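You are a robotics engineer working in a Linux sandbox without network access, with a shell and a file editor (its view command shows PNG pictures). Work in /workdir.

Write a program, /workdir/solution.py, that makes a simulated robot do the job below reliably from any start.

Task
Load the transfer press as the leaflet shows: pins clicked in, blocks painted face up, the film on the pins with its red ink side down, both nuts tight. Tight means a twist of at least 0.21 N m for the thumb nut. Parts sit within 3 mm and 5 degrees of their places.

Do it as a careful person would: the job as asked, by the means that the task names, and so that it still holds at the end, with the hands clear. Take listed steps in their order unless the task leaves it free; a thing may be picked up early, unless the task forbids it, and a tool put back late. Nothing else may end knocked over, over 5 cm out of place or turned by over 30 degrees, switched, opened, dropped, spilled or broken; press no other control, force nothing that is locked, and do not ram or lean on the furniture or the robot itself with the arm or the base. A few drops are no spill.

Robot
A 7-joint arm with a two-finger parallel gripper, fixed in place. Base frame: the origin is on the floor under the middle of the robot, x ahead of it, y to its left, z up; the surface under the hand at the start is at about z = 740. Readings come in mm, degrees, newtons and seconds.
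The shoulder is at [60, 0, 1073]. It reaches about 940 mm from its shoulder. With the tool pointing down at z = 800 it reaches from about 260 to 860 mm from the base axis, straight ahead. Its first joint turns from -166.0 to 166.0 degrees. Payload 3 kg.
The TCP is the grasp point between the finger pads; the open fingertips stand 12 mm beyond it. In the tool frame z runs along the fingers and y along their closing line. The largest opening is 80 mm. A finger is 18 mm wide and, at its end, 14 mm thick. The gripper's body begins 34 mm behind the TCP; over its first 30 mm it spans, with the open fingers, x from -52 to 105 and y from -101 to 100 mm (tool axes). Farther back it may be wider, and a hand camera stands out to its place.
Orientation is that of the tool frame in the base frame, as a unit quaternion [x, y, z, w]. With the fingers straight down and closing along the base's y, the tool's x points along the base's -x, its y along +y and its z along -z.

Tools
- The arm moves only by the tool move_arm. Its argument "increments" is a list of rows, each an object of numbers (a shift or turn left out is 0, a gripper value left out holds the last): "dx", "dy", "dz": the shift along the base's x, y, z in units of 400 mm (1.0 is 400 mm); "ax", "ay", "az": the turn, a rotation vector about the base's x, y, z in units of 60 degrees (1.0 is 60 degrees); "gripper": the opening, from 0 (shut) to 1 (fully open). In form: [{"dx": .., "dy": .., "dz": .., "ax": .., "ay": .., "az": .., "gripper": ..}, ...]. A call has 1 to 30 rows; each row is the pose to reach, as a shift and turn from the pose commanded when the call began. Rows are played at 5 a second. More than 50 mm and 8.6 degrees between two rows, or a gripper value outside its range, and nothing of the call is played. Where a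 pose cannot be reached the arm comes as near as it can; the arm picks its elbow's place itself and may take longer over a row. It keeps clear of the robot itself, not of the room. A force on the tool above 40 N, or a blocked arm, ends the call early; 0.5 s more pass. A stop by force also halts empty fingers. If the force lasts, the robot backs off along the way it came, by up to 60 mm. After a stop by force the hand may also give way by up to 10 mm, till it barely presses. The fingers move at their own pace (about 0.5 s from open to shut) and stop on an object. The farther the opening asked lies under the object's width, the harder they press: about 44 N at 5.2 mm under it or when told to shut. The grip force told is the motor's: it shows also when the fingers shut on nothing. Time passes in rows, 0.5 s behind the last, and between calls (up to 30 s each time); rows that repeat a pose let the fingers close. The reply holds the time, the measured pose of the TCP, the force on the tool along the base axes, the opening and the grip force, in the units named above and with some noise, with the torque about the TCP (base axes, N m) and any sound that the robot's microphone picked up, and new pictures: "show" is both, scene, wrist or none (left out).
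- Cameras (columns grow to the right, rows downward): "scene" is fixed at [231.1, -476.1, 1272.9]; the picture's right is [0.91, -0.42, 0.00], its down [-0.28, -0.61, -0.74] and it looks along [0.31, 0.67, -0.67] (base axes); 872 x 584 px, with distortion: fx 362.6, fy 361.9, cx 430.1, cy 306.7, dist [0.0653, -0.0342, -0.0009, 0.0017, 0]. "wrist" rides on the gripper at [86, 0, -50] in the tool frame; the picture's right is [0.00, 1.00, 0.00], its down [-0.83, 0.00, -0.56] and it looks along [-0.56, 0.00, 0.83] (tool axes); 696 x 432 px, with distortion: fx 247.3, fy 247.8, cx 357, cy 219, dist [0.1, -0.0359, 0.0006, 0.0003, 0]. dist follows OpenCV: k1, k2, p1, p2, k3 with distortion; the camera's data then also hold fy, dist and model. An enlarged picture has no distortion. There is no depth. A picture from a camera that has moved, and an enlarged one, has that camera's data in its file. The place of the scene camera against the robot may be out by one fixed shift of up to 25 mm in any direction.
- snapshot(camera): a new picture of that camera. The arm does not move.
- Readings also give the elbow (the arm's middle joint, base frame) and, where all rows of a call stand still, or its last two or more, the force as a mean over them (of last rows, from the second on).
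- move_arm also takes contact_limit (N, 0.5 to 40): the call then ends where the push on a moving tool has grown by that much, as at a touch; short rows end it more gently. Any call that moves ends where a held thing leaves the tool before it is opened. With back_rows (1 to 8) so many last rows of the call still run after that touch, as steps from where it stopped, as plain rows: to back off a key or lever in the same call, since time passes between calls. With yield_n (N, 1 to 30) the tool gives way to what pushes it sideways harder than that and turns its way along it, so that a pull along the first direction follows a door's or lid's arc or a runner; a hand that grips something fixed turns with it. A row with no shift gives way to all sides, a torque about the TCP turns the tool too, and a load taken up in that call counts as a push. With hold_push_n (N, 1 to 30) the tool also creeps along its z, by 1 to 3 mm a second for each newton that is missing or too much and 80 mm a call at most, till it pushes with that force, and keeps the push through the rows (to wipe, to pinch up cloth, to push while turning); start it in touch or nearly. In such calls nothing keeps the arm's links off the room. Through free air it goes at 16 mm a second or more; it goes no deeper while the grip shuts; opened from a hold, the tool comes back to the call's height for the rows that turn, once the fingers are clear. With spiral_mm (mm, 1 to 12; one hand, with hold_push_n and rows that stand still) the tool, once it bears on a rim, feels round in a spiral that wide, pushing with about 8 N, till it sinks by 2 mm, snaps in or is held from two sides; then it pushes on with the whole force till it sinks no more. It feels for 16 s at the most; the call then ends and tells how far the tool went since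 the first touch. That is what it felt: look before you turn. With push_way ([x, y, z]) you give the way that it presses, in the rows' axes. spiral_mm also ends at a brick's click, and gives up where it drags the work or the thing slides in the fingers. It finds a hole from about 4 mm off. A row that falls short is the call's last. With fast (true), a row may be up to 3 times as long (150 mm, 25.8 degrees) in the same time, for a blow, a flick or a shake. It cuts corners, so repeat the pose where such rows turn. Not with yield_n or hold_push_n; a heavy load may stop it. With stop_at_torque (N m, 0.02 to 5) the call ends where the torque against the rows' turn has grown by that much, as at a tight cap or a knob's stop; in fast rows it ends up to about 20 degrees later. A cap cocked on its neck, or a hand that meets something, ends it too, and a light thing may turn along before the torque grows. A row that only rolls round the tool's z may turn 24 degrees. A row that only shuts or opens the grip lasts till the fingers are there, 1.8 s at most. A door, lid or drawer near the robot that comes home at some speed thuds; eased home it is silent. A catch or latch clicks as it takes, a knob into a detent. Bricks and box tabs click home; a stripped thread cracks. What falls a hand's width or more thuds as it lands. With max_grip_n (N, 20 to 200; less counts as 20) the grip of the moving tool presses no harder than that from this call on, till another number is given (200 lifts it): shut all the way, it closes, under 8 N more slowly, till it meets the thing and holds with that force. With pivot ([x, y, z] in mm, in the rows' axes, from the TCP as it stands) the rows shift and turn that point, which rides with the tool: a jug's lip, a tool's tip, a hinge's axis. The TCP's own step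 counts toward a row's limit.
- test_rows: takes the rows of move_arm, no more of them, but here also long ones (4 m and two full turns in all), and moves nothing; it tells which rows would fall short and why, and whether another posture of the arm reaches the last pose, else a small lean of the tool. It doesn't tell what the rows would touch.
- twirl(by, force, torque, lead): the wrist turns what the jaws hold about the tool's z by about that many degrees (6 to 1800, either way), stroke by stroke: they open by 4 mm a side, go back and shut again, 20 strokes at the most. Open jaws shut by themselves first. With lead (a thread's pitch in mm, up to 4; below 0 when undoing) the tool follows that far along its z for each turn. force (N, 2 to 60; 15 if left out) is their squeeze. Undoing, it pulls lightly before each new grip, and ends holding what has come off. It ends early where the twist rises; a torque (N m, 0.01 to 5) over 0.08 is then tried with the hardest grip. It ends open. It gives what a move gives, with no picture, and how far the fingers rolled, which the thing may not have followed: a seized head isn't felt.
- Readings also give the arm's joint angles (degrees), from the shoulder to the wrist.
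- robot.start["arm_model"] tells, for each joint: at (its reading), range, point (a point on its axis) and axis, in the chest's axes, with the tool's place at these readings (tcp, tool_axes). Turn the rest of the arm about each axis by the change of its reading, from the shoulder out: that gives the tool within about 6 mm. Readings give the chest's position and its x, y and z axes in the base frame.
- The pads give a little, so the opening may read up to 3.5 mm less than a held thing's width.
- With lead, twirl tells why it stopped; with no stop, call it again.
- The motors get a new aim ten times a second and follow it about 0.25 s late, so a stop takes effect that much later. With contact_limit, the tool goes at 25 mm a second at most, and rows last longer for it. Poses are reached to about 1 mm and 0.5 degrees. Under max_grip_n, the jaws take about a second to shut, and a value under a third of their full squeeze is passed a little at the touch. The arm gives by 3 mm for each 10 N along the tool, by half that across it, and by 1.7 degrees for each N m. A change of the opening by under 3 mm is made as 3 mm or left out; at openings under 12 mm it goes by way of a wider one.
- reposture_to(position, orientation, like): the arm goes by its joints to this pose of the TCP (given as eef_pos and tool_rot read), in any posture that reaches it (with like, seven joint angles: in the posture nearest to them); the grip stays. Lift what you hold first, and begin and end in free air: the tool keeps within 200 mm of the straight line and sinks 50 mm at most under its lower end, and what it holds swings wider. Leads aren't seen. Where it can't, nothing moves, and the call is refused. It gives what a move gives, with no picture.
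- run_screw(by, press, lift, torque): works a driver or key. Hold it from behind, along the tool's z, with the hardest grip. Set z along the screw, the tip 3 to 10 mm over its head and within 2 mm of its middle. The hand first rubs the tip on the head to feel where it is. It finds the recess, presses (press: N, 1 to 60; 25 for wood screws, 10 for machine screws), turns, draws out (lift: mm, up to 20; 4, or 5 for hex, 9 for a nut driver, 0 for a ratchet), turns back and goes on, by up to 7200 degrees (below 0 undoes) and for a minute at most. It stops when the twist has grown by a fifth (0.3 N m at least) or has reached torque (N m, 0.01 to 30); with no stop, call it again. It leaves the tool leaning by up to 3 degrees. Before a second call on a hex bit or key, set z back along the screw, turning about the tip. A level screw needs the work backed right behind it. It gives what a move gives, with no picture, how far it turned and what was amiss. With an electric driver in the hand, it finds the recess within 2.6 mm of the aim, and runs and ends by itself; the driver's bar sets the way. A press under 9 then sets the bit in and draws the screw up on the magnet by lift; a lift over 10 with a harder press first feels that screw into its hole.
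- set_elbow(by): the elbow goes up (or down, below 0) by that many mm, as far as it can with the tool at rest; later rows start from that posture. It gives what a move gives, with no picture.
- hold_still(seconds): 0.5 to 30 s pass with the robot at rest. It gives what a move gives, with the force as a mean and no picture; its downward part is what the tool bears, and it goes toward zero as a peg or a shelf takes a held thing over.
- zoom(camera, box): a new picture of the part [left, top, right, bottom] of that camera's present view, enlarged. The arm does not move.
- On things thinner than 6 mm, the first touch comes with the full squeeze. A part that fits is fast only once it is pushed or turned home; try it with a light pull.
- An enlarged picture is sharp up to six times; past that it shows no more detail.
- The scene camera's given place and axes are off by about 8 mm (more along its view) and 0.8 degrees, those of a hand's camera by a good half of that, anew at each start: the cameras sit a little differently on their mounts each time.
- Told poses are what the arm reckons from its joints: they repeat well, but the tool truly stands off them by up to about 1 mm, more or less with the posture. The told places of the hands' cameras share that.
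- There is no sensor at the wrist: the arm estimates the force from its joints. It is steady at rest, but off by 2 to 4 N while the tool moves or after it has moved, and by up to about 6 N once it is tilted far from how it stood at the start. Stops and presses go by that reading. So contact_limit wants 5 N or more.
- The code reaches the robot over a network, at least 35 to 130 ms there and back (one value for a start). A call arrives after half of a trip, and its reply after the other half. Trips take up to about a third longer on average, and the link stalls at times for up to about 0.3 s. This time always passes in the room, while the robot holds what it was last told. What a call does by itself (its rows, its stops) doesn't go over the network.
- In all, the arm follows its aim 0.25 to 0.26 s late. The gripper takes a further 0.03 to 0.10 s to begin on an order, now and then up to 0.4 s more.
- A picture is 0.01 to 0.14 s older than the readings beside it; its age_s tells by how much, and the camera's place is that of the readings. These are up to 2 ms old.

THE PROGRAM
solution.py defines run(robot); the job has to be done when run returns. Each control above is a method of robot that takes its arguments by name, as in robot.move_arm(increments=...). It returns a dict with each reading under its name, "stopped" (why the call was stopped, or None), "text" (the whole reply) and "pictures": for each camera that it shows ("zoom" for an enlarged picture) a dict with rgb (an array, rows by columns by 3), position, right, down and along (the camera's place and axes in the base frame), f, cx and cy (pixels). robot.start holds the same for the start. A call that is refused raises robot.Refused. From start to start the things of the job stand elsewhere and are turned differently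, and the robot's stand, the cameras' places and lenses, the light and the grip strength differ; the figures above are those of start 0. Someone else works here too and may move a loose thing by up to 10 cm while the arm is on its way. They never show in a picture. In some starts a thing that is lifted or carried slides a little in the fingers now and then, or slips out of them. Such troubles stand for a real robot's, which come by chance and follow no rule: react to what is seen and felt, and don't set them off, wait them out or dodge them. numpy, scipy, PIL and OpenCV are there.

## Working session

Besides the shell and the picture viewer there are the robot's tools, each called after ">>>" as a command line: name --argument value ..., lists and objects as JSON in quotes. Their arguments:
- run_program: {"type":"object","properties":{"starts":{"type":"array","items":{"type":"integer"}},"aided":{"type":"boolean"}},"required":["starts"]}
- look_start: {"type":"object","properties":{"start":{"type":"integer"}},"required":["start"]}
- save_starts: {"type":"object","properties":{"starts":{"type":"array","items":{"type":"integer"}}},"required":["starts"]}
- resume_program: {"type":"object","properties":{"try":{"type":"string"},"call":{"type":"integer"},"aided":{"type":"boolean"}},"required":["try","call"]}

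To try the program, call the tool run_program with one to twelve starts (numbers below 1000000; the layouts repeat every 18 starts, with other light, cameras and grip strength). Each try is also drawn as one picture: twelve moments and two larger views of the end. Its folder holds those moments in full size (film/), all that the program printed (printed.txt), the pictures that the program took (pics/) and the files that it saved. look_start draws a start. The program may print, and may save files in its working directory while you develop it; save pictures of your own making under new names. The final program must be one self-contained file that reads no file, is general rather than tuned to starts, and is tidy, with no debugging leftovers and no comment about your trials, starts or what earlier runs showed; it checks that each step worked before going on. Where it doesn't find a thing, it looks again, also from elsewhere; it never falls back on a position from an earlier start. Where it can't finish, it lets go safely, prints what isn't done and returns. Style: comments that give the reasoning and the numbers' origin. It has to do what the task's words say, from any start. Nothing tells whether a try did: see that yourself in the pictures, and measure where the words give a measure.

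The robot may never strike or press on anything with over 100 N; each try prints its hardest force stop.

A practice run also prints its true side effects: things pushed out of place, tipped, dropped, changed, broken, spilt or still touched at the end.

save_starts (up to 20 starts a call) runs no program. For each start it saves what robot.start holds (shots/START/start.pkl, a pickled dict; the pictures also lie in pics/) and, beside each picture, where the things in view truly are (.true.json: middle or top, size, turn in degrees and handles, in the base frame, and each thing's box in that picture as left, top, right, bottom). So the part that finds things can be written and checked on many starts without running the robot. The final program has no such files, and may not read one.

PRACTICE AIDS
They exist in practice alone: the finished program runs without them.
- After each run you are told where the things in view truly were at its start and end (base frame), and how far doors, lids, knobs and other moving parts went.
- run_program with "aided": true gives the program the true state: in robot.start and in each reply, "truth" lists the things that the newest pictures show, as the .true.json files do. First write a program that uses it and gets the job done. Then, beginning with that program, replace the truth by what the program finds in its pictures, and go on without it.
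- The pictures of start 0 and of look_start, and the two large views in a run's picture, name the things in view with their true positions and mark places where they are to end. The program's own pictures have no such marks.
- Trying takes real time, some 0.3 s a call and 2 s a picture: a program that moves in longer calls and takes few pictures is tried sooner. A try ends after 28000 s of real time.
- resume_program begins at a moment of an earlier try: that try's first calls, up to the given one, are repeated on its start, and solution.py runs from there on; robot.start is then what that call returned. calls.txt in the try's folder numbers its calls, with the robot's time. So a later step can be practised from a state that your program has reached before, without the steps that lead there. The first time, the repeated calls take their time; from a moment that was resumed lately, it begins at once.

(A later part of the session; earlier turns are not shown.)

```bash
cd /workdir; wc -l src/*.py; ls dev; cat src/10_geometry.py src/40_arm.py
```

```text
   215 src/10_geometry.py
   273 src/20_vision.py
    92 src/30_models.py
   183 src/40_arm.py
    67 src/50_bench.py
   202 src/55_parts.py
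   216 src/60_cell.py
   288 src/65_finder.py
   120 src/70_grips.py
   323 src/80_handling.py
   358 src/90_job.py
  2337 total
aided.py
base0.py
build.sh
cache.py
d.py
data.py
dbg.py
drop.py
exp.py
geofit.py
layouts.py
load.py
log.sh
main_collect.py
main_exp.py
main_full.py
main_parts.py
main_r.py
mont.py
p.py
par.sh
presses.pkl
state.py
sum.sh
things0.pkl
things1.pkl
things10.pkl
things11.pkl
things12.pkl
things13.pkl
things14.pkl
things15.pkl
things16.pkl
things17.pkl
things2.pkl
things3.pkl
things4.pkl
things5.pkl
things6.pkl
things7.pkl
things8.pkl
things9.pkl
top.py
why.py
import collections
import contextlib
import itertools

import cv2
import numpy as np
from scipy.optimize import least_squares
from scipy.spatial.transform import Rotation

# ---------------------------------------------------------------------------------------------
# Poses are 4 x 4 matrices. Lengths are in mm and angles in degrees throughout.
# ---------------------------------------------------------------------------------------------

X, Y, Z = np.eye(3)


def pose(rot=np.eye(3), at=(0, 0, 0)):
    out = np.eye(4)
    out[:3, :3], out[:3, 3] = rot, at
    return out


def shift(x=0.0, y=0.0, z=0.0):
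    return pose(at=(x, y, z))


def turn(axis, angle):
    return pose(cv2.Rodrigues(np.radians(angle) * np.asarray(axis, float))[0])


def twist(v):
    """The pose of three shifts and a rotation vector."""
    return pose(cv2.Rodrigues(np.radians(np.asarray(v[3:], float)))[0], v[:3])


def untwist(t):
    return np.r_[t[:3, 3], Rotation.from_matrix(t[:3, :3]).as_rotvec(degrees=True)]


def inv(t):
    return pose(t[:3, :3].T, -t[:3, :3].T @ t[:3, 3])


def apply(t, points):
    return np.asarray(points, float) @ t[:3, :3].T + t[:3, 3]


def unit(v):
    v = np.asarray(v, float)
    return v / np.maximum(np.linalg.norm(v, axis=-1, keepdims=True), 1e-9)


def angle_between(a, b):
    return np.degrees(np.arccos(np.clip(unit(a) @ unit(b), -1, 1)))


def heading(v):
    return np.degrees(np.arctan2(v[1], v[0]))


def distance(a, b):
    return np.linalg.norm(a[:3, 3] - b[:3, 3])


def about(point, motion):
    """The turn `motion`, made about `point` instead of the origin."""
    return shift(*point) @ motion @ shift(*-np.asarray(point, float))


def swing(a, b):
    """The smallest turn that takes direction a to direction b."""
    axis = np.cross(a, b)
    if np.linalg.norm(axis) < 1e-6:
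        axis = np.cross(a, (0.6, 0.8, 0.01))
    return turn(unit(axis), angle_between(a, b))


def between(a, b, part):
    """The pose `part` of the way from a to b: a straight line and a turn about one axis."""
    spin = Rotation.from_matrix(b[:3, :3] @ a[:3, :3].T).as_rotvec(degrees=True)
    return pose(twist(np.r_[0, 0, 0, spin * part])[:3, :3] @ a[:3, :3],
                a[:3, 3] + part * (b[:3, 3] - a[:3, 3]))


def steps_between(a, b, mm, degrees):
    gap = untwist(inv(a) @ b)
    return max(1, int(np.ceil(max(np.linalg.norm(gap[:3]) / mm, np.linalg.norm(gap[3:]) / degrees))))


def cut(way, mm, degrees):
    """The poses after the first along a way, in steps of at most that size."""
    return [between(a, b, (i + 1) / n) for a, b in zip(way, way[1:])
            for n in [steps_between(a, b, mm, degrees)] for i in range(n)]


class Solids:
    """Boxes and cylinders (round about their own z), each a pose and three half sizes."""

    def __init__(self, items=()):
        items = list(items)
        self.poses = np.array([i[0] for i in items], float).reshape(-1, 4, 4)
        self.halves = np.array([i[1] for i in items], float).reshape(-1, 3)
        self.round = np.array([i[2] for i in items], bool)

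    def __iter__(self):
        return zip(self.poses, self.halves, self.round)

    def __add__(self, other):
        return Solids([*self, *other])

    def moved(self, t):
        return Solids(zip(t @ self.poses, self.halves, self.round))

    def extent(self, axes):
        """How far each solid reaches from its middle along the given axes (solid, axis, 3)."""
        local = np.abs(axes @ self.poses[:, :3, :3]) * self.halves[:, None]
        across = np.where(self.round[:, None], np.hypot(local[..., 0], local[..., 1]),
                          local[..., 0] + local[..., 1])
        return across + local[..., 2]

    def gaps(self, other):
        """Clearance from each of these solids to the nearest of `other`, by separating axes.

        It is never more than the true distance, and below zero where two solids overlap."""
        mine, theirs = len(self.round), len(other.round)
        a = np.broadcast_to(self.poses[:, None, :3, :3].swapaxes(2, 3), (mine, theirs, 3, 3))
        b = np.broadcast_to(other.poses[None, :, :3, :3].swapaxes(2, 3), (mine, theirs, 3, 3))
        offset = other.poses[None, :, :3, 3] - self.poses[:, None, :3, 3]
        crossed = np.cross(a[:, :, :, None], b[:, :, None]).reshape(mine, theirs, 9, 3)
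        radial = [offset - (offset * m[:, :, 2]).sum(-1, keepdims=True) * m[:, :, 2] for m in (a, b)]
        axes = unit(np.concatenate([a, b, crossed, np.stack(radial, 2)], 2))
        gap = np.abs((axes * offset[:, :, None]).sum(-1))
        gap -= self.extent(axes.reshape(mine, -1, 3)).reshape(gap.shape)
        gap -= other.extent(axes.swapaxes(0, 1).reshape(theirs, -1, 3)).reshape(theirs, mine, -1).swapaxes(0, 1)
        gap[np.linalg.norm(axes, axis=-1) < 0.5] = -1e3
        return gap.max(2).min(1)

    def hide(self, points, eye, shrink=0.15):
        """Which points are hidden from the eye. Solids shrink a little to spare their own edges."""
        hidden = np.zeros(len(points), bool)
        for t, half, is_round in self:
            start = apply(inv(t), points)
            ray = apply(inv(t), eye) - start
            ray[np.abs(ray) < 1e-9] = 1e-9
            half = half - shrink
            first, second = (-half - start) / ray, (half - start) / ray
            enter = np.maximum(np.minimum(first, second).max(1), 0)
            leave = np.minimum(np.maximum(first, second).min(1), 1)
            if is_round:
                speed = (ray[:, :2] ** 2).sum(1)
                nearest = -(start[:, :2] * ray[:, :2]).sum(1) / speed
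                inside = nearest ** 2 - ((start[:, :2] ** 2).sum(1) - half[0] ** 2) / speed
                chord = np.sqrt(np.maximum(inside, 0))
                enter, leave = np.maximum(enter, nearest - chord), np.minimum(leave, nearest + chord)
            hidden |= leave > enter
        return hidden


def box(x, y, z):
    """A box from its three ranges."""
    ranges = np.sort(np.array([x, y, z], float), axis=1)
    return shift(*ranges.mean(1)), (ranges[:, 1] - ranges[:, 0]) / 2, False


def rod(radius, z, x=0.0, y=0.0):
    return shift(x, y, np.mean(z)), np.array([radius, radius, abs(z[1] - z[0]) / 2]), True


def line(a, b, spacing):
    """Samples along an edge, as rows of a point and the edge's direction there."""
    a, b = np.array(a, float), np.array(b, float)
    count = max(2, int(np.linalg.norm(b - a) / spacing))
    parts = (np.arange(count)[:, None] + 0.5) / count
    return np.c_[a + parts * (b - a), np.tile(unit(b - a), (count, 1))]


def rectangle(x, y, z, spacing):
    corners = [(x[0], y[0], z), (x[1], y[0], z), (x[1], y[1], z), (x[0], y[1], z)]
    return np.vstack([line(corners[i - 1], corners[i], spacing) for i in range(4)])


def cage(x, y, z, spacing):
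    """The twelve edges of a box."""
    posts = [line((i, j, z[0]), (i, j, z[1]), spacing) for i in x for j in y]
    return np.vstack([rectangle(x, y, z[0], spacing), rectangle(x, y, z[1], spacing), *posts])


def ring(radius, z, count, x=0.0, y=0.0):
    a = np.linspace(0, 2 * np.pi, count, endpoint=False)
    c, s = np.cos(a), np.sin(a)
    return np.c_[x + radius * c, y + radius * s, z + 0 * a, -s, c, 0 * a]


class Shape:
    """A rigid thing: its solids, its sharp edges, and the rods whose flanks show as outlines."""

    def __init__(self, solids, edges=(), flanks=(), spacing=1.0):
        self.solids = Solids(solids)
        self.edges = np.vstack(edges) if len(edges) else np.zeros((0, 6))
        self.flanks, self.spacing = flanks, spacing
        self.radius = np.linalg.norm(self.edges[:, :3], axis=1).max(initial=0)

    def outline(self, at, eye, blockers=Solids()):
        """The edge samples that the eye sees of this thing at pose `at`, in the thing's frame."""
        local_eye = apply(inv(at), eye)
        rows = [self.edges]
        for t, half, _ in self.flanks:
            towards = local_eye - t[:3, 3]
            spread = np.degrees(np.arccos(min(1.0, half[0] / max(np.hypot(*towards[:2]), 1e-6))))
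            for side in (-1, 1):
                foot = t[:3, 3] + half[0] * turn(Z, heading(towards) + side * spread)[:3, 0]
                rows.append(line(foot - half[2] * Z, foot + half[2] * Z, self.spacing))
        rows = np.vstack(rows)
        rows = rows[~self.solids.hide(rows[:, :3], local_eye)]
        return rows[~blockers.hide(apply(at, rows[:, :3]), eye)]


# ---------------------------------------------------------------------------------------------
# The arm.
# ---------------------------------------------------------------------------------------------

class Trouble(Exception):
    """A step did not go as it should; it may be tried again."""


class Kinematics:
    """The arm's joints, for telling beforehand what it reaches and where its wrist will be."""

    # The robot's own column and the plate that it stands on (base frame).
    BODY = Solids([rod(95, (BENCH_Z, 1130), 60), box((-190, 180), (-130, 225), (690, BENCH_Z))])

    def __init__(self, start):
        model = start["arm_model"]
        chest = np.array(start["chest position"])
        self.at, self.range = np.array(model["at"]), np.array(model["range"])
        self.points, self.axes = np.array(model["point"]) + chest, unit(model["axis"])
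        self.tool = pose(np.array(model["tool_axes"]).T, model["tcp"] + chest)

    def forward(self, joints):
        """The tool's pose, and a point on each joint's axis with that axis."""
        t, points, axes = np.eye(4), np.empty((7, 3)), np.empty((7, 3))
        for i, change in enumerate(np.radians(joints - self.at)):
            points[i], axes[i] = t[:3, :3] @ self.points[i] + t[:3, 3], t[:3, :3] @ self.axes[i]
            rot = cv2.Rodrigues(change * self.axes[i])[0]
            t = t @ pose(rot, self.points[i] - rot @ self.points[i])
        return t @ self.tool, points, axes

    def solve(self, target, joints):
        """Damped least squares from the given joints, 6 degrees inside the limits; or None."""
        low, high = self.range[:, 0] + 6, self.range[:, 1] - 6
        joints = np.clip(joints, low, high)
        for k in range(40):
            tool, points, axes = self.forward(joints)
            # 300 mm weigh as much as one radian.
            miss = np.r_[(target[:3, 3] - tool[:3, 3]) / 300,
                         Rotation.from_matrix(target[:3, :3] @ tool[:3, :3].T).as_rotvec()]
            if np.abs(miss).max() < 2e-3 and k > 2:
                return joints
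            slopes = np.vstack([np.cross(axes, tool[:3, 3] - points).T / 300, axes.T])
            miss *= min(1, 0.5 / np.linalg.norm(miss))
            # The spare freedom keeps the elbow up and the joints off their limits.
            wish = np.clip(low + 20 - joints, 0, None) - np.clip(joints - high + 20, 0, None)
            wish[2] -= 0.5 * joints[2]
            wish = np.radians(wish) * 0.3 * (k < 20)
            for _ in range(2):
                move = wish + slopes.T @ np.linalg.solve(slopes @ slopes.T + 1e-3 * np.eye(6), miss - slopes @ wish)
                stuck = ((joints <= low) & (move < 0)) | ((joints >= high) & (move > 0))
                if not stuck.any():
                    break
                slopes, wish = slopes * ~stuck, wish * ~stuck
            joints = np.clip(joints + np.degrees(move), low, high)
        return None

    def may_reach(self, target):
        """A quick test: the last joint's housing, 210 mm behind the TCP, is within 800 mm."""
        return np.linalg.norm(target[:3, 3] - 210 * target[:3, 2] - self.points[0]) < 800

    def swivel(self, target):
        return heading(target[:3, 3] - 210 * target[:3, 2] - self.points[0])

    def roll(self, target):
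        """About where the last joint stands at a pose; it grows as the hand turns clockwise."""
        roll = self.swivel(target) - heading((swing(target[:3, 2], -Z) @ target)[:3, 0]) + 180
        middle = self.range[6].mean()
        return (roll - middle + 180) % 360 - 180 + middle

    def natural(self, target):
        """Joints for a pose in the plain elbow-up posture; or None."""
        if not self.may_reach(target):
            return None
        return self.solve(target, np.array([self.swivel(target), 15, 0, 110, 0, 55, self.roll(target)]))

    def links(self, joints):
        """The wrist's housing and the forearm."""
        _, points, axes = self.forward(joints)
        forearm = unit(points[3] - points[4])
        return Solids([(shift(*points[4]) @ swing(Z, axes[5]), (55, 55, 85), True),
                       (shift(*points[4] + 190 * forearm) @ swing(Z, forearm), (75, 75, 150), True)])

    def ease(self, joints):
        """Degrees from the nearest joint limit."""
        return min((joints - self.range[:, 0]).min(), (self.range[:, 1] - joints).min())


class Arm:
    """Moves and pictures. Rows are laid out from the measured pose, so errors never add up."""

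    def __init__(self, robot):
        self.robot = robot
        self.kinematics = Kinematics(robot.start)
        self.correction = np.eye(4)
        self.note(robot.start)

    def note(self, reply):
        self.tool = pose(Rotation.from_quat(reply["tool_rot"]).as_matrix(), reply["eef_pos"])
        self.joints = np.array(reply["joint angles"])
        self.width, self.force = reply["width"], np.array(reply["force"])
        return reply

    def rows(self, poses, opening=None):
        rows = []
        for t in poses:
            spin = Rotation.from_matrix(t[:3, :3] @ self.tool[:3, :3].T).as_rotvec(degrees=True)
            values = np.r_[(t[:3, 3] - self.tool[:3, 3]) / 400, spin / 60]
            rows.append(dict(zip(("dx", "dy", "dz", "ax", "ay", "az"), values.tolist())))
            if opening is not None:
                rows[-1]["gripper"] = float(np.clip(opening / 80, 0, 1))
        return rows

    def follow(self, waypoints, mm=40, degrees=7.5, opening=None, **options):
        """Go through the waypoints in rows of at most that size. Returns the last reply."""
        poses = cut([self.tool, *waypoints], mm, degrees)
        while poses:
            # A call holds 30 rows, and its turn has to stay under half a circle.
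            count = min(30, int(170 / degrees))
            poses[:1] = cut([self.tool, poses[0]], 48, 8.3)
            part, poses = poses[:count], poses[count:]
            reply = self.note(self.robot.move_arm(increments=self.rows(part, opening), **options))
            if reply["stopped"]:
                break
        return reply

    def go(self, waypoints, **options):
        """A move through free air: any stop, or falling short, is trouble."""
        reply = self.follow(waypoints, **options)
        # Rows count from the commanded pose, which after a push lies deeper than the hand was.
        if not reply["stopped"] and 3 < distance(self.tool, waypoints[-1]) < 20:
            reply = self.follow(waypoints[-1:], mm=10)
        miss = untwist(inv(self.tool) @ waypoints[-1])
        if reply["stopped"] or np.linalg.norm(miss[:3]) > 5 or np.linalg.norm(miss[3:]) > 3:
            raise Trouble(f"a move ended early ({reply['stopped'] or 'out of reach'})")

    def push(self, force, rows=6, **options):
        """Bear straight down with that force for so many rows."""
        return self.note(self.robot.move_arm(increments=self.rows([self.tool] * rows), hold_push_n=force,
                                             push_way=[0, 0, -1], **options))

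    def relieve(self):
        """Stop bearing down, or the hand would jump ahead when the fingers open."""
        for _ in range(3):
            if self.force[2] < 3.5:
                break
            # The arm gives by about 0.4 mm for each newton.
            self.follow([shift(z=0.35 * self.force[2]) @ self.tool] * 2, mm=5)

    def settle(self, target):
        """Come to a pose more exactly than the 1 mm and 0.5 degrees of a single move."""
        for _ in range(4):
            miss = untwist(inv(self.tool) @ target)
            if np.linalg.norm(miss[:3]) < 0.3 and np.linalg.norm(miss[3:]) < 0.15:
                break
            self.go([target, target], mm=15, degrees=4)

    def spin(self, by, point):
        """Turn the hand clockwise, as seen from above, about the plumb line through a point."""
        count = int(np.ceil(abs(by) / 8))
        rows = [dict(az=-by * (i + 1) / count / 60) for i in range(count)]
        return self.note(self.robot.move_arm(increments=rows, pivot=[*(point - self.tool[:3, 3])[:2].tolist(), 0]))

    def grip(self, opening, **options):
        return self.note(self.robot.move_arm(increments=self.rows([self.tool] * 2, opening), **options))

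    def view(self, picture):
        tool = View(picture).told @ inv(MOUNT)
        view = View(picture, self.correction, (fingers(self.width + 1) + fingers(self.width - 1)).moved(tool))
        view.tool = tool
        return view

    def snapshot(self):
        return self.view(self.robot.snapshot(camera="wrist")["pictures"]["wrist"])

    def zoom(self, points):
        """An enlarged picture that takes in the given points, as far as the camera sees them."""
        # A picture is older than the readings, so the arm has to have come to rest.
        self.note(self.robot.hold_still(seconds=0.5))
        lens = View(self.robot.start["pictures"]["wrist"])
        lens.camera = self.tool @ MOUNT @ self.correction
        return self.view(self.robot.zoom(camera="wrist", box=lens.frame_round(points))["pictures"]["zoom"])
```

```bash
cd /workdir; cat src/50_bench.py src/55_parts.py src/60_cell.py
```

```text
# ---------------------------------------------------------------------------------------------
# Finding the press, which gives the frame for everything else.
# ---------------------------------------------------------------------------------------------

def patch(at, x, y=None, z=0.0):
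    """Points round the rim of a rectangle +-x, +-y in the frame `at`."""
    y = x if y is None else y
    return apply(at, [(i * x, j * y, z) for i in (-1, 0, 1) for j in (-1, 0, 1)])


def levelled(at):
    """The pose stood square on the bench."""
    return shift(*at[:2, 3], BENCH_Z) @ turn(Z, heading(at[:3, 0]))


def spot_press(view):
    """The press's rough pose from one wide picture, with its support; the best green patch wins."""
    frame, mm = shift(400, 0, BENCH_Z + BED), 4
    image, valid, _ = view.plan(frame, (700, 1000), mm)
    red, green, blue = np.moveaxis(image + 8, 2, 0)
    # The press is the only green thing on the bench, but the leaflet has pictures of it.
    share = cv2.blur((valid & (green > 1.02 * red) & (green > 1.02 * blue)).astype(np.float32), (25, 25))
    best = (np.eye(4), 0.0)
    for _ in range(6):
        _, most, _, (u, v) = cv2.minMaxLoc(share)
        if most < 0.3:
            break
        cv2.circle(share, (u, v), 22, 0, -1)
        place = frame @ shift(u * mm - 700, v * mm - 1000, -BED)
        # Its front faces the robot, give or take a quarter turn.
        facing = heading(place[:3, 3]) - 90
        guesses = [place @ turn(Z, facing + a) for a in range(-90, 90, 3)]
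        for _, guess in search([view], PRESS, guesses, 100, 2.0, keep=2):
            best = max(best, fit([view], PRESS, guess, (5, 5, 5, 0, 0, 2), 3), key=lambda f: f[1])
    return best


def calibrate(views, press, correction):
    """Fit the press's pose and the camera's seat on the hand to several pictures at once."""
    def model(x):
        return press @ twist(x[:6]), [view.told @ correction @ twist(x[6:]) for view in views]

    # The camera's told place is off by some 5 mm and 0.5 degrees.
    x, _ = adjust(views, PRESS, model, (5, 5, 0, 0, 0, 1, 5, 5, 5, 0.5, 0.5, 0.5), 1.0)
    return press @ twist(x[:6]), correction @ twist(x[6:])


def sight_press(view, press, reach):
    """The press's pose as this one picture has it, with its support."""
    guesses = [press @ turn(Z, a) @ shift(z=z) for a in (-1, -0.5, 0, 0.5, 1) for z in range(-16, 17, 4)]
    return max((fit([view], PRESS, guess, (5, 5, 5, 0.5, 0.5, 1), 1.5)
                for _, guess in search([view], PRESS, guesses, reach, 0.7)), key=lambda f: f[1])


def seat_from_sightings(views, sightings, press):
    """A first seat of the camera: the one that brings the single sightings together."""
    corners = patch(np.eye(4), 100, 40, BED)

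    def misses(x):
        return np.concatenate([(apply(view.told @ twist(x[6:]) @ inv(view.camera) @ seen, corners)
                                - apply(press @ twist(x[:6]), corners)).ravel() for view, seen in zip(views, sightings)]
                              + [x / (10, 10, 0.03, 0.03, 0.03, 5, 5, 5, 5, 0.5, 0.5, 0.5)])

    x = least_squares(misses, np.zeros(12), loss="soft_l1").x
    return press @ shift(*x[:2]) @ turn(Z, x[5]), twist(x[6:])


# ---------------------------------------------------------------------------------------------
# Finding the loose parts.
# ---------------------------------------------------------------------------------------------

def lowest(solids):
    return (solids.poses[:, 2, 3] - solids.extent(np.tile(Z, (len(solids.round), 1, 1)))[:, 0]).min()


def near(solids, point, reach):
    gaps = solids.gaps(Solids([rod(1, (point[2] - 1, point[2] + 1), *point[:2])]))
    return Solids(itertools.compress(solids, gaps < reach))


def lay(shape, at, floor):
    """The pose raised or lowered until the thing just touches the height `floor`."""
    return shift(z=floor - lowest(shape.solids.moved(at))) @ at


def tilt(at):
    return angle_between(at[:3, 2], Z)


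def rests(shape, *ways):
    """Poses of a thing on a floor at z = 0; each way is a tilt and the headings to try."""
    return shape, [lay(shape, turn(Z, yaw) @ turn(Y, tip), 0) for tip, yaws in ways for yaw in yaws]


SMALL = (PIN, COLLAR, NUT)
# The ways that things lie, the usual ones first. Discs also stand on their rim or lean on a neighbour.
RESTS = [rests(COLLAR, (0, [0])), rests(NUT, (0, [0]), (180, [0])), rests(PIN, (90, range(0, 360, 5))),
         rests(NUT, (35, range(0, 360, 15))), rests(COLLAR, (90, range(0, 180, 6))),
         rests(NUT, (90, range(0, 360, 8)), (145, range(0, 360, 15))), rests(COLLAR, (35, range(0, 360, 20))),
         *(rests(shape, (0, range(0, 180, 2))) for shape in (BLOCK, PLATEN, BOARD, HOLDER))]


def floor_at(solids, point):
    """The height of the highest broad and level top under a point; 0 beyond the bench."""
    local = np.einsum("sji,sj->si", solids.poses[:, :3, :3], point - solids.poses[:, :3, 3])
    halves = solids.halves[:, :2]
    under = (np.abs(local[:, :2]) < halves).all(1) & (halves.min(1) > 20) & (solids.poses[:, 2, 2] > 0.999)
    return round((solids.poses[under, 2, 3] + solids.halves[under, 2]).max(initial=0), 1)


def clashes(shape, at, known):
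    """Whether a thing would be inside another. The solids have no holes, so pegs and studs are left out."""
    mine, others = (Solids(solid for solid in solids if not solid[2] or solid[1][0] > 5)
                    for solids in (shape.solids.moved(at), known))
    return mine.gaps(others).min() < -3.5


def fits_in(shape, at, known):
    """Whether a thing could lie there: on a floor, and not inside anything else."""
    return abs(lowest(shape.solids.moved(at)) - floor_at(known, at[:3, 3])) < 3 and not clashes(shape, at, known)


def floors_near(known, place, reach):
    """The floors at the bench's height or above it; none is higher than the loaded press."""
    floors = {floor_at(known, point) for point in patch(shift(*place), reach)}
    return {floor for floor in floors if BENCH_Z - 1 < floor < BENCH_Z + 85}


def come_to_rest(views, shape, at, blockers, reach):
    """Fit a thing that touches a floor. Within 12 degrees of lying square, it does lie square."""
    floor = lowest(shape.solids.moved(at))
    if abs(tilt(at) - 90 * round(tilt(at) / 90)) > 12:
        at = lay(shape, fit(views, shape, at, (3, 3, 0.5, 10, 10, 10), reach, blockers)[0], floor)
    square = 90 * round(tilt(at) / 90)
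    if abs(tilt(at) - square) > 12:
        return fit(views, shape, at, (3, 3, 0.7, 5, 5, 5), reach / 2, blockers)
    axis = (turn(Z, heading(at[:3, 2])) @ turn(Y, square))[:3, 2]
    at = lay(shape, pose((swing(at[:3, 2], axis) @ at)[:3, :3], at[:3, 3]), floor)
    return fit(views, shape, at, (3, 3, 0.3, 0, 0, 5), reach, blockers)


def verdict(views, shape, at, known):
    """The support of a pose in several views. They disagree by up to 1 mm, so each may shift it a little."""
    shares = [len(visible_edges(view, shape, at, known)) + 1 for view in views]
    return np.average([fit([view], shape, at, (0.6, 0.6, 0, 0, 0, 1), 1.2, known)[1] for view in views], weights=shares)


def polish(views, shape, at, known):
    """The best pose, with its support, close to a rough one."""
    mm, step = (0.3, 1.5) if shape in SMALL else (0.7, 0.5)
    found = []
    # A pin's pegs differ by 2 mm in thickness only, so it is tried both ways round.
    for flip in (0, 180) if shape is PIN else (0,):
        guesses = [about(at[:3, 3], turn(Z, flip + step * k)) @ at for k in range(-3, 4)]
        rest, score = come_to_rest(views, shape, search(views, shape, guesses, 8 * mm, mm, 1)[0][1], known, 2.5 * mm)
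        found.append((rest, verdict(views, shape, rest, known) if len(views) > 1 else score))
    return max(found, key=lambda f: f[1])


Sighting = collections.namedtuple("Sighting", "support shape at")


def identify(views, place, reach, shapes, known):
    """The best Sighting of one of the shapes within `reach` of a place on a floor."""
    best = Sighting(0, None, None)
    for shape, ways in RESTS:
        if shape in shapes and best.support < 0.8:
            # A thing that lies beside a higher floor may seem to be on it, and the other way round.
            floors = floors_near(known, place, 10) if shape in SMALL else {BENCH_Z}
            rough = [found for floor in floors for found in search(
                views, shape, [shift(*place[:2], floor) @ way for way in ways], reach,
                0.5 if shape in SMALL else 1.2, min(len(ways), 4))]
            for _, at in sorted(rough, key=lambda f: -f[0])[:4]:
                at, score = polish(views, shape, at, known)
                if score > best.support and fits_in(shape, at, known):
                    best = Sighting(score, shape, at)
                if best.support > 0.8:
                    break
    return best


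def identify_fallen(views, guess, reach, shape, known):
    """The best Sighting of a thing that may have come to lie anyhow, at or near a guessed pose.
    It takes two views at least."""
    # With 30 pixels to the thing's radius, these steps leave its outline two pixels off at most.
    mm, place = max(0.7, shape.radius / 30), guess[:3, 3]
    tips = [turn(Y, tip) for tip in range(0, 181, 15)] if shape in SMALL else [
        turn(axis, tip) for axis in (X, Y) for tip in range(-90, 91, 15)]
    ways = [turn(Z, yaw) @ way for way in (lay(shape, tip, 0) for tip in tips) for yaw in range(0, 360, 6)]
    rough = (at for floor in floors_near(known, place, shape.radius)
             for _, at in search(views, shape, [shift(*place[:2], floor) @ way for way in ways], reach, mm, 8))
    best = Sighting(0, None, None)
    for start in itertools.chain([guess], rough):
        # A pin's pegs are nearly alike, so it is tried both ways round.
        for at in (start, start @ turn(Y, 180)) if shape is PIN else (start,):
            for width in (4 * mm, 2 * mm):
                at = fit(views, shape, at, (width, width, 2 * width, 8, 8, 5), width, known)[0]
            if shape.solids.moved(at).gaps(known).min() < 4 and not clashes(shape, at, known):
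                best = max(best, Sighting(verdict(views, shape, at, known), shape, at), key=lambda s: s.support)
        if best.support > 0.8:
            break
    return best


def best_views(views, points, known, count):
    """The views that show most of the points, and show them largest."""
    shares = [(view.sees(points) & ~known.hide(points, view.eye)).mean() for view in views]
    order = np.argsort([-share ** 2 * view.scale(points[0]) for share, view in zip(shares, views)])
    return [views[i] for i in order[:count] if shares[i] > 0.3]


def lumps(views, frame, half, floors, known, radius=NUT.radius):
    """Places in a patch where edges crowd that nothing known accounts for, as (density, place),
    the densest first. `radius` is that of the thing sought."""
    found, mm = [], max(1.3, radius / 30)
    size = int(radius / mm) + 1
    disc = cv2.getStructuringElement(cv2.MORPH_ELLIPSE, (2 * size + 1,) * 2).astype(np.float32)
    for floor in floors:
        edges = seen = 0
        for view in views:
            maps, valid, grid = view.edges(shift(z=floor + 8 - frame[2, 3]) @ frame, half, mm, floor, known)
            # Squared, since stains and soft shadows have many faint edges.
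            edges, seen = edges + np.square(maps), seen + valid
        seen = cv2.filter2D(seen.astype(np.float32), -1, disc) + 0.3 * disc.sum()
        edges = np.array([np.maximum(cv2.filter2D(e, -1, disc), 0) / seen for e in edges])
        # Edges that run at right angles to one another count most: a mere line has none.
        density = (np.sqrt(edges * np.roll(edges, DIRECTIONS // 2, 0)) + edges / 2).mean(0) * size / 14
        for v, u in np.argwhere((density == cv2.dilate(density, disc.astype(np.uint8))) & (density > 0.004)):
            r = size * 2 // 3
            around = np.s_[max(0, v - r):v + r + 1, max(0, u - r):u + r + 1]
            weight = np.maximum(density[around] - density[v, u] / 2, 0)
            found.append((density[v, u], np.average(grid[around].reshape(-1, 3), 0, weight.ravel())))
    return sorted(found, key=lambda f: -f[0])


def landing(view, point, known):
    """Where the line of sight through a point comes within 8 mm of something under it."""
    points = np.array([view.at_height(point, z) for z in BENCH_Z + np.arange(100, 7, -2)])
    return points[np.r_[known.hide(points - 8 * Z, points)[:-1], True].argmax()]


def find_large(views, shape, tiles, reach, known, tries):
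    """Sightings of a large thing on the bench within `reach` of the tiles' middles, the best first."""
    ways = next(ways for kind, ways in RESTS if kind is shape)
    rough = []
    for tile in tiles:
        seeing = best_views(views, patch(shift(*tile), reach / 2, z=18), Solids(), 3)
        if seeing:
            rough += search(seeing, shape, [shift(*tile) @ way for way in ways], reach, 2.0, 4, 25, known)
    chosen = []
    for _, at in sorted(rough, key=lambda f: -f[0]):
        if len(chosen) < tries and fits_in(shape, at, known) and all(distance(at, other) > 6 for other in chosen):
            chosen.append(at)
    found = []
    for at in chosen:
        # Far-apart views disagree by a mm or two, so each one judges for itself.
        fits = [polish([view], shape, at, known) for view in best_views(views, apply(at, shape.edges[:, :3]), known, 2)]
        if fits:
            found.append(Sighting(np.mean([f[1] for f in fits]), shape, max(fits, key=lambda f: f[1])[0]))
    return sorted(found, key=lambda f: -f.support)


def tint(views, points):
    """The colour of a face as the logarithms of green and blue over red, which no shade changes."""
    colours = np.vstack([view.colours(points) for view in views])
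    colour = np.median(colours, 0) + 5 if len(colours) else np.ones(3)
    return np.log(colour[1:] / colour[0])


# ---------------------------------------------------------------------------------------------
# The robot at the bench: what stands where, and getting about without touching it.
# ---------------------------------------------------------------------------------------------

def hand_down(yaw, lean=0.0, slope=0.0):
    """A tool pose whose camera looks along `yaw`. Leaning raises the camera's side; `slope` is the closing line's."""
    return turn(Z, yaw) @ turn(X, slope) @ turn(Y, lean) @ DOWN


# The arm lags and cuts corners by some mm at speed, so it crosses the bench with this much room.
ROOMY = 14
# Loose parts may have been moved since they were seen; none but the film is taller than this.
CLUTTER = Solids([box((-400, 400), (-215, 254), (0, 42))])

Held = collections.namedtuple("Held", "name shape hold")      # `hold` is its pose in the tool frame


class Cell:
    def __init__(self, robot):
        self.robot, self.arm = robot, Arm(robot)
        self.press = self.bench = None       # the press is loose; the bench's frame is where it first stood
        self.things = {}                     # name: (shape, pose)
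        self.held = None
        self.scene_correction = np.eye(4)

    def covers(self, without=()):
        return Solids(solid for name, (shape, at) in self.things.items() if name not in without
                      for solid in shape.solids.moved(at))

    def obstacles(self, without=()):
        return PRESS.solids.moved(self.press) + ROOM.moved(self.bench) + self.covers(without)

    def posture(self, tool, obstacles, joints=None):
        """Joints for a tool pose at which wrist and forearm touch nothing; or None."""
        kinematics = self.arm.kinematics
        joints = kinematics.natural(tool) if joints is None else kinematics.solve(tool, joints)
        if joints is None or (kinematics.links(joints).gaps(obstacles + kinematics.BODY).min() < 5
                              or PALM.moved(tool).gaps(kinematics.BODY).min() < 20):
            return None
        return joints

    def body(self, opening):
        """The hand with what it holds, in the tool frame."""
        held = self.held.shape.solids.moved(self.held.hold) if self.held else Solids()
        return PALM + fingers(opening) + held

    def way_out(self, tool, body, obstacles):
        """The nearest pose, straight from `tool`, above which the way up is free; or None."""
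        # The hand may stay as close to things as it is, but come no closer.
        least = min(3, self.clearance([tool], body, obstacles) - 0.5)
        ways = [-tool[:3, 2]] + [turn(Z, a)[:3, 0] for a in range(0, 360, 45)]
        for step in [np.zeros(3)] + [length * way for length in (25, 50, 90) for way in ways]:
            out = shift(*step) @ tool
            if (self.clearance([tool, out, shift(z=150) @ out], body, obstacles) > least
                    and (not step.any() or self.posture(out, obstacles) is not None)):
                return out
        return None

    def travel(self, target, opening=None):
        """Go to a pose, getting out from under things first and in under them last."""
        arm, obstacles = self.arm, self.obstacles()
        bodies = self.body(arm.width), self.body(arm.width if opening is None else opening)
        first, last = (self.way_out(t, body, obstacles) for t, body in zip((arm.tool, target), bodies))
        if last is None or self.posture(target, obstacles) is None:
            raise Trouble("a pose is out of reach")
        # The arm lets its elbow sink sideways over time, but the plans reckon with it up.
        if abs(arm.joints[2]) > 25:
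            arm.note(self.robot.set_elbow(by=200))
            dbg("elbow", arm.joints)
        if first is not None and distance(first, arm.tool) > 1:
            arm.go([first], mm=10)
        way = opening, bodies[0] + bodies[1], obstacles
        if not self.cross(last, *way):
            dbg("HUB", rel(self, arm.tool), arm.joints, rel(self, target))
            if not self.cross(self.hub(arm.joints[6]), *way):
                arm.follow([shift(z=max(0, BENCH_Z + 230 - arm.tool[2, 3])) @ arm.tool], mm=20, opening=opening)
            self.reposture(self.hub(self.posture(last, obstacles)[6]))
            if not self.cross(last, *way):
                raise Trouble("there is no free way to a pose")
        if distance(last, target) > 1:
            arm.go([target], mm=10)

    def hub(self, roll):
        """A pose high over the press's front, where the arm has room to unwind its last joint to `roll`."""
        place = shift(*apply(self.bench, (0, -90, 330)))
        kinematics = self.arm.kinematics
        return place @ hand_down(kinematics.swivel(place) - np.clip(roll, *kinematics.range[6] + (25, -25)))

    def cross(self, target, opening, body, obstacles):
        """Up, across and down by the lowest way that is clear, so that nothing has far to fall.
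        Returns whether there is one."""
        arm, goal = self.arm, self.arm.kinematics.natural(target)
        if goal is None:
            return False
        # The hand turns as it would if all joints ran evenly, which is the way that they allow.
        count = max(steps_between(arm.tool, target, 30, 7), int(np.abs(goal - arm.joints).max() / 8))
        parts = np.arange(1, count + 1) / count
        turns = [arm.kinematics.forward(arm.joints + p * (goal - arm.joints))[0] for p in parts[:-1]] + [target]
        start, end = arm.tool[:3, 3], target[:3, 3]
        for height in [None, *np.arange(max(start[2], end[2]), 1200, 15)]:
            a, b = (start, end) if height is None else (np.r_[start[:2], height], np.r_[end[:2], height])
            across = [pose(t[:3, :3], a + p * (b - a)) for t, p in zip([arm.tool] + turns, np.r_[0, parts])]
            if distance(arm.tool, target) > 60 and self.clearance(across, body, CLUTTER.moved(self.bench)) < 3:
                continue
            if (self.clearance(across, body, obstacles) > (ROOMY if count > 1 else 3)
                    and self.reaches(across + [target], obstacles)):
                if distance(arm.tool, across[0]) > 1:
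                    arm.go(across[:1], mm=20)
                arm.go(across[1:], opening=opening)
                if distance(target, across[-1]) > 1:
                    arm.go([target], mm=20)
                return True
        return False

    @staticmethod
    def clearance(way, body, obstacles):
        return min(body.moved(t).gaps(obstacles).min() for t in way[:1] + cut(way, 12, 6))

    def reaches(self, way, obstacles):
        joints = self.arm.joints
        for t in cut([self.arm.tool] + way, 40, 15):
            joints = self.posture(t, obstacles, joints)
            if joints is None:
                return False
        return True

    def reposture(self, target):
        like = self.arm.kinematics.natural(target)
        try:
            self.arm.note(self.robot.reposture_to(
                position=target[:3, 3].tolist(), like=(self.arm.joints if like is None else like).tolist(),
                orientation=Rotation.from_matrix(target[:3, :3]).as_quat().tolist()))
        except self.robot.Refused as refusal:
            raise Trouble(f"the arm cannot change its posture ({refusal})")

    def lookout(self, point, away, yaw, slant=0.0, covers=Solids()):
        """A reachable pose whose camera is `away` from a point and sees it `slant` off plumb.

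        The camera looks along `yaw` if it can and `covers` hide nothing, else as near to that as it can."""
        obstacles, hand, choices = self.obstacles(), PALM + fingers(80), []
        marks = patch(shift(*point), 10)
        for back, off, more in itertools.product((0, 40, 80, 140), range(-180, 180, 20), (0, 15, 30, 45)):
            if slant + more <= 50:
                # At a lean of 34 degrees the camera looks straight down; less spares the reach.
                tool = hand_down(yaw + off, 20 - slant - more)
                eye = point + (away + back) * (turn(Z, yaw + off) @ turn(Y, -slant - more))[:3, 2]
                tool[:3, 3] = eye - tool[:3, :3] @ MOUNT[:3, 3]
                choices.append((back + abs(off) / 2 + 3 * more + 400 * covers.hide(marks, eye).mean(), tool))
        for _, tool in sorted(choices, key=lambda choice: choice[0]):
            if (self.arm.kinematics.may_reach(tool) and hand.moved(tool).gaps(obstacles).min() > 20
                    and self.posture(tool, obstacles) is not None and self.way_out(tool, hand, obstacles) is not None):
                return tool
        raise Trouble("there is no place to look from")

    def look(self, at, half, *viewpoint):
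        """An enlarged picture of the patch +-half round the pose `at`."""
        self.travel(self.lookout(at[:3, 3], *viewpoint), 80)
        view = self.arm.zoom(patch(at, *half))
        view.subject = at, half
        return view

    def scene_view(self, points):
        """An enlarged picture from the fixed camera that takes in the points."""
        lens = View(self.robot.start["pictures"]["scene"], self.scene_correction)
        self.arm.note(self.robot.hold_still(seconds=0.5))
        reply = self.robot.zoom(camera="scene", box=lens.frame_round(points))
        return View(reply["pictures"]["zoom"], self.scene_correction, (PALM + fingers(self.arm.width)).moved(self.arm.tool))

    @property
    def facing(self):
        return heading(self.bench[:3, 1])

    def find_press(self):
        arm, start = self.arm, self.robot.start["pictures"]
        self.press, score = spot_press(arm.view(start["wrist"]))
        if score < 0.7:
            self.press, score = max((self.press, score), spot_press(View(start["scene"])), key=lambda f: f[1])
        # Failing that, look round from high above everything.
        for yaw in (45, 0, 90, -45, -90):
            if score > 0.6:
                break
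            arm.go([shift(z=1150 - arm.tool[2, 3]) @ arm.tool])
            self.reposture(turn(Z, yaw) @ shift(480, 0, 1150) @ DOWN)
            self.press, score = spot_press(arm.snapshot())
        if score <= 0.6:
            raise Trouble("the press is nowhere in sight")
        self.press[2, 3] = BENCH_Z
        self.bench = self.press
        overall = self.scene_view(patch(self.press, 190, 110, BED))
        # Until the bench has been looked over, all beside the press counts as tall as the film.
        self.things["unseen"] = (Shape([box((side * 130, side * 420), (-220, 200), (0, 160)) for side in (-1, 1)]), self.press)
        views, sightings = [], []
        # Views from several sides tell the camera's seat from the press's place; those from over
        # its two ends tell its heading from a roll of the camera.
        for x, yaw, slant in ((0, 0, 0), (70, 70, 20), (70, 0, 35), (-70, 0, 0), (-70, -70, 20), (0, -140, 0)):
            self.travel(self.lookout(apply(self.press, (x, 0, BED + 15)), 270, self.facing + yaw, slant))
            view = arm.zoom(patch(self.press, 150, 75, BED + 15))
            seen, score = sight_press(view, self.press, 15 if views else 60)
            if score > 0.6:
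                if not views:
                    self.press = self.bench = levelled(seen)
                views.append(view)
                sightings.append(seen)
        if len(views) < 3:
            raise Trouble("the press could not be made out from close by")
        self.press, arm.correction = calibrate(views, *seat_from_sightings(views, sightings, self.press))
        self.bench = self.press
        # The fixed camera's told place may be out by 33 mm; the press shows by how much.
        seen, score = sight_press(overall, self.press, 45)
        if score > 0.6:
            self.scene_correction = inv(overall.told) @ self.press @ inv(seen) @ overall.told
        dbg("scene", score, untwist(inv(self.press) @ seen))
        dbg("calibrated", untwist(self.press), untwist(arm.correction), [support([v], PRESS, self.press) for v in views])
        dbg("  per view", np.array([untwist(inv(self.press @ shift(z=BED)) @ fit([v], PRESS, self.press, (1, 1, 1, .1, .1, .1), .5)[0] @ shift(z=BED))[:3] for v in views]).ravel())
```

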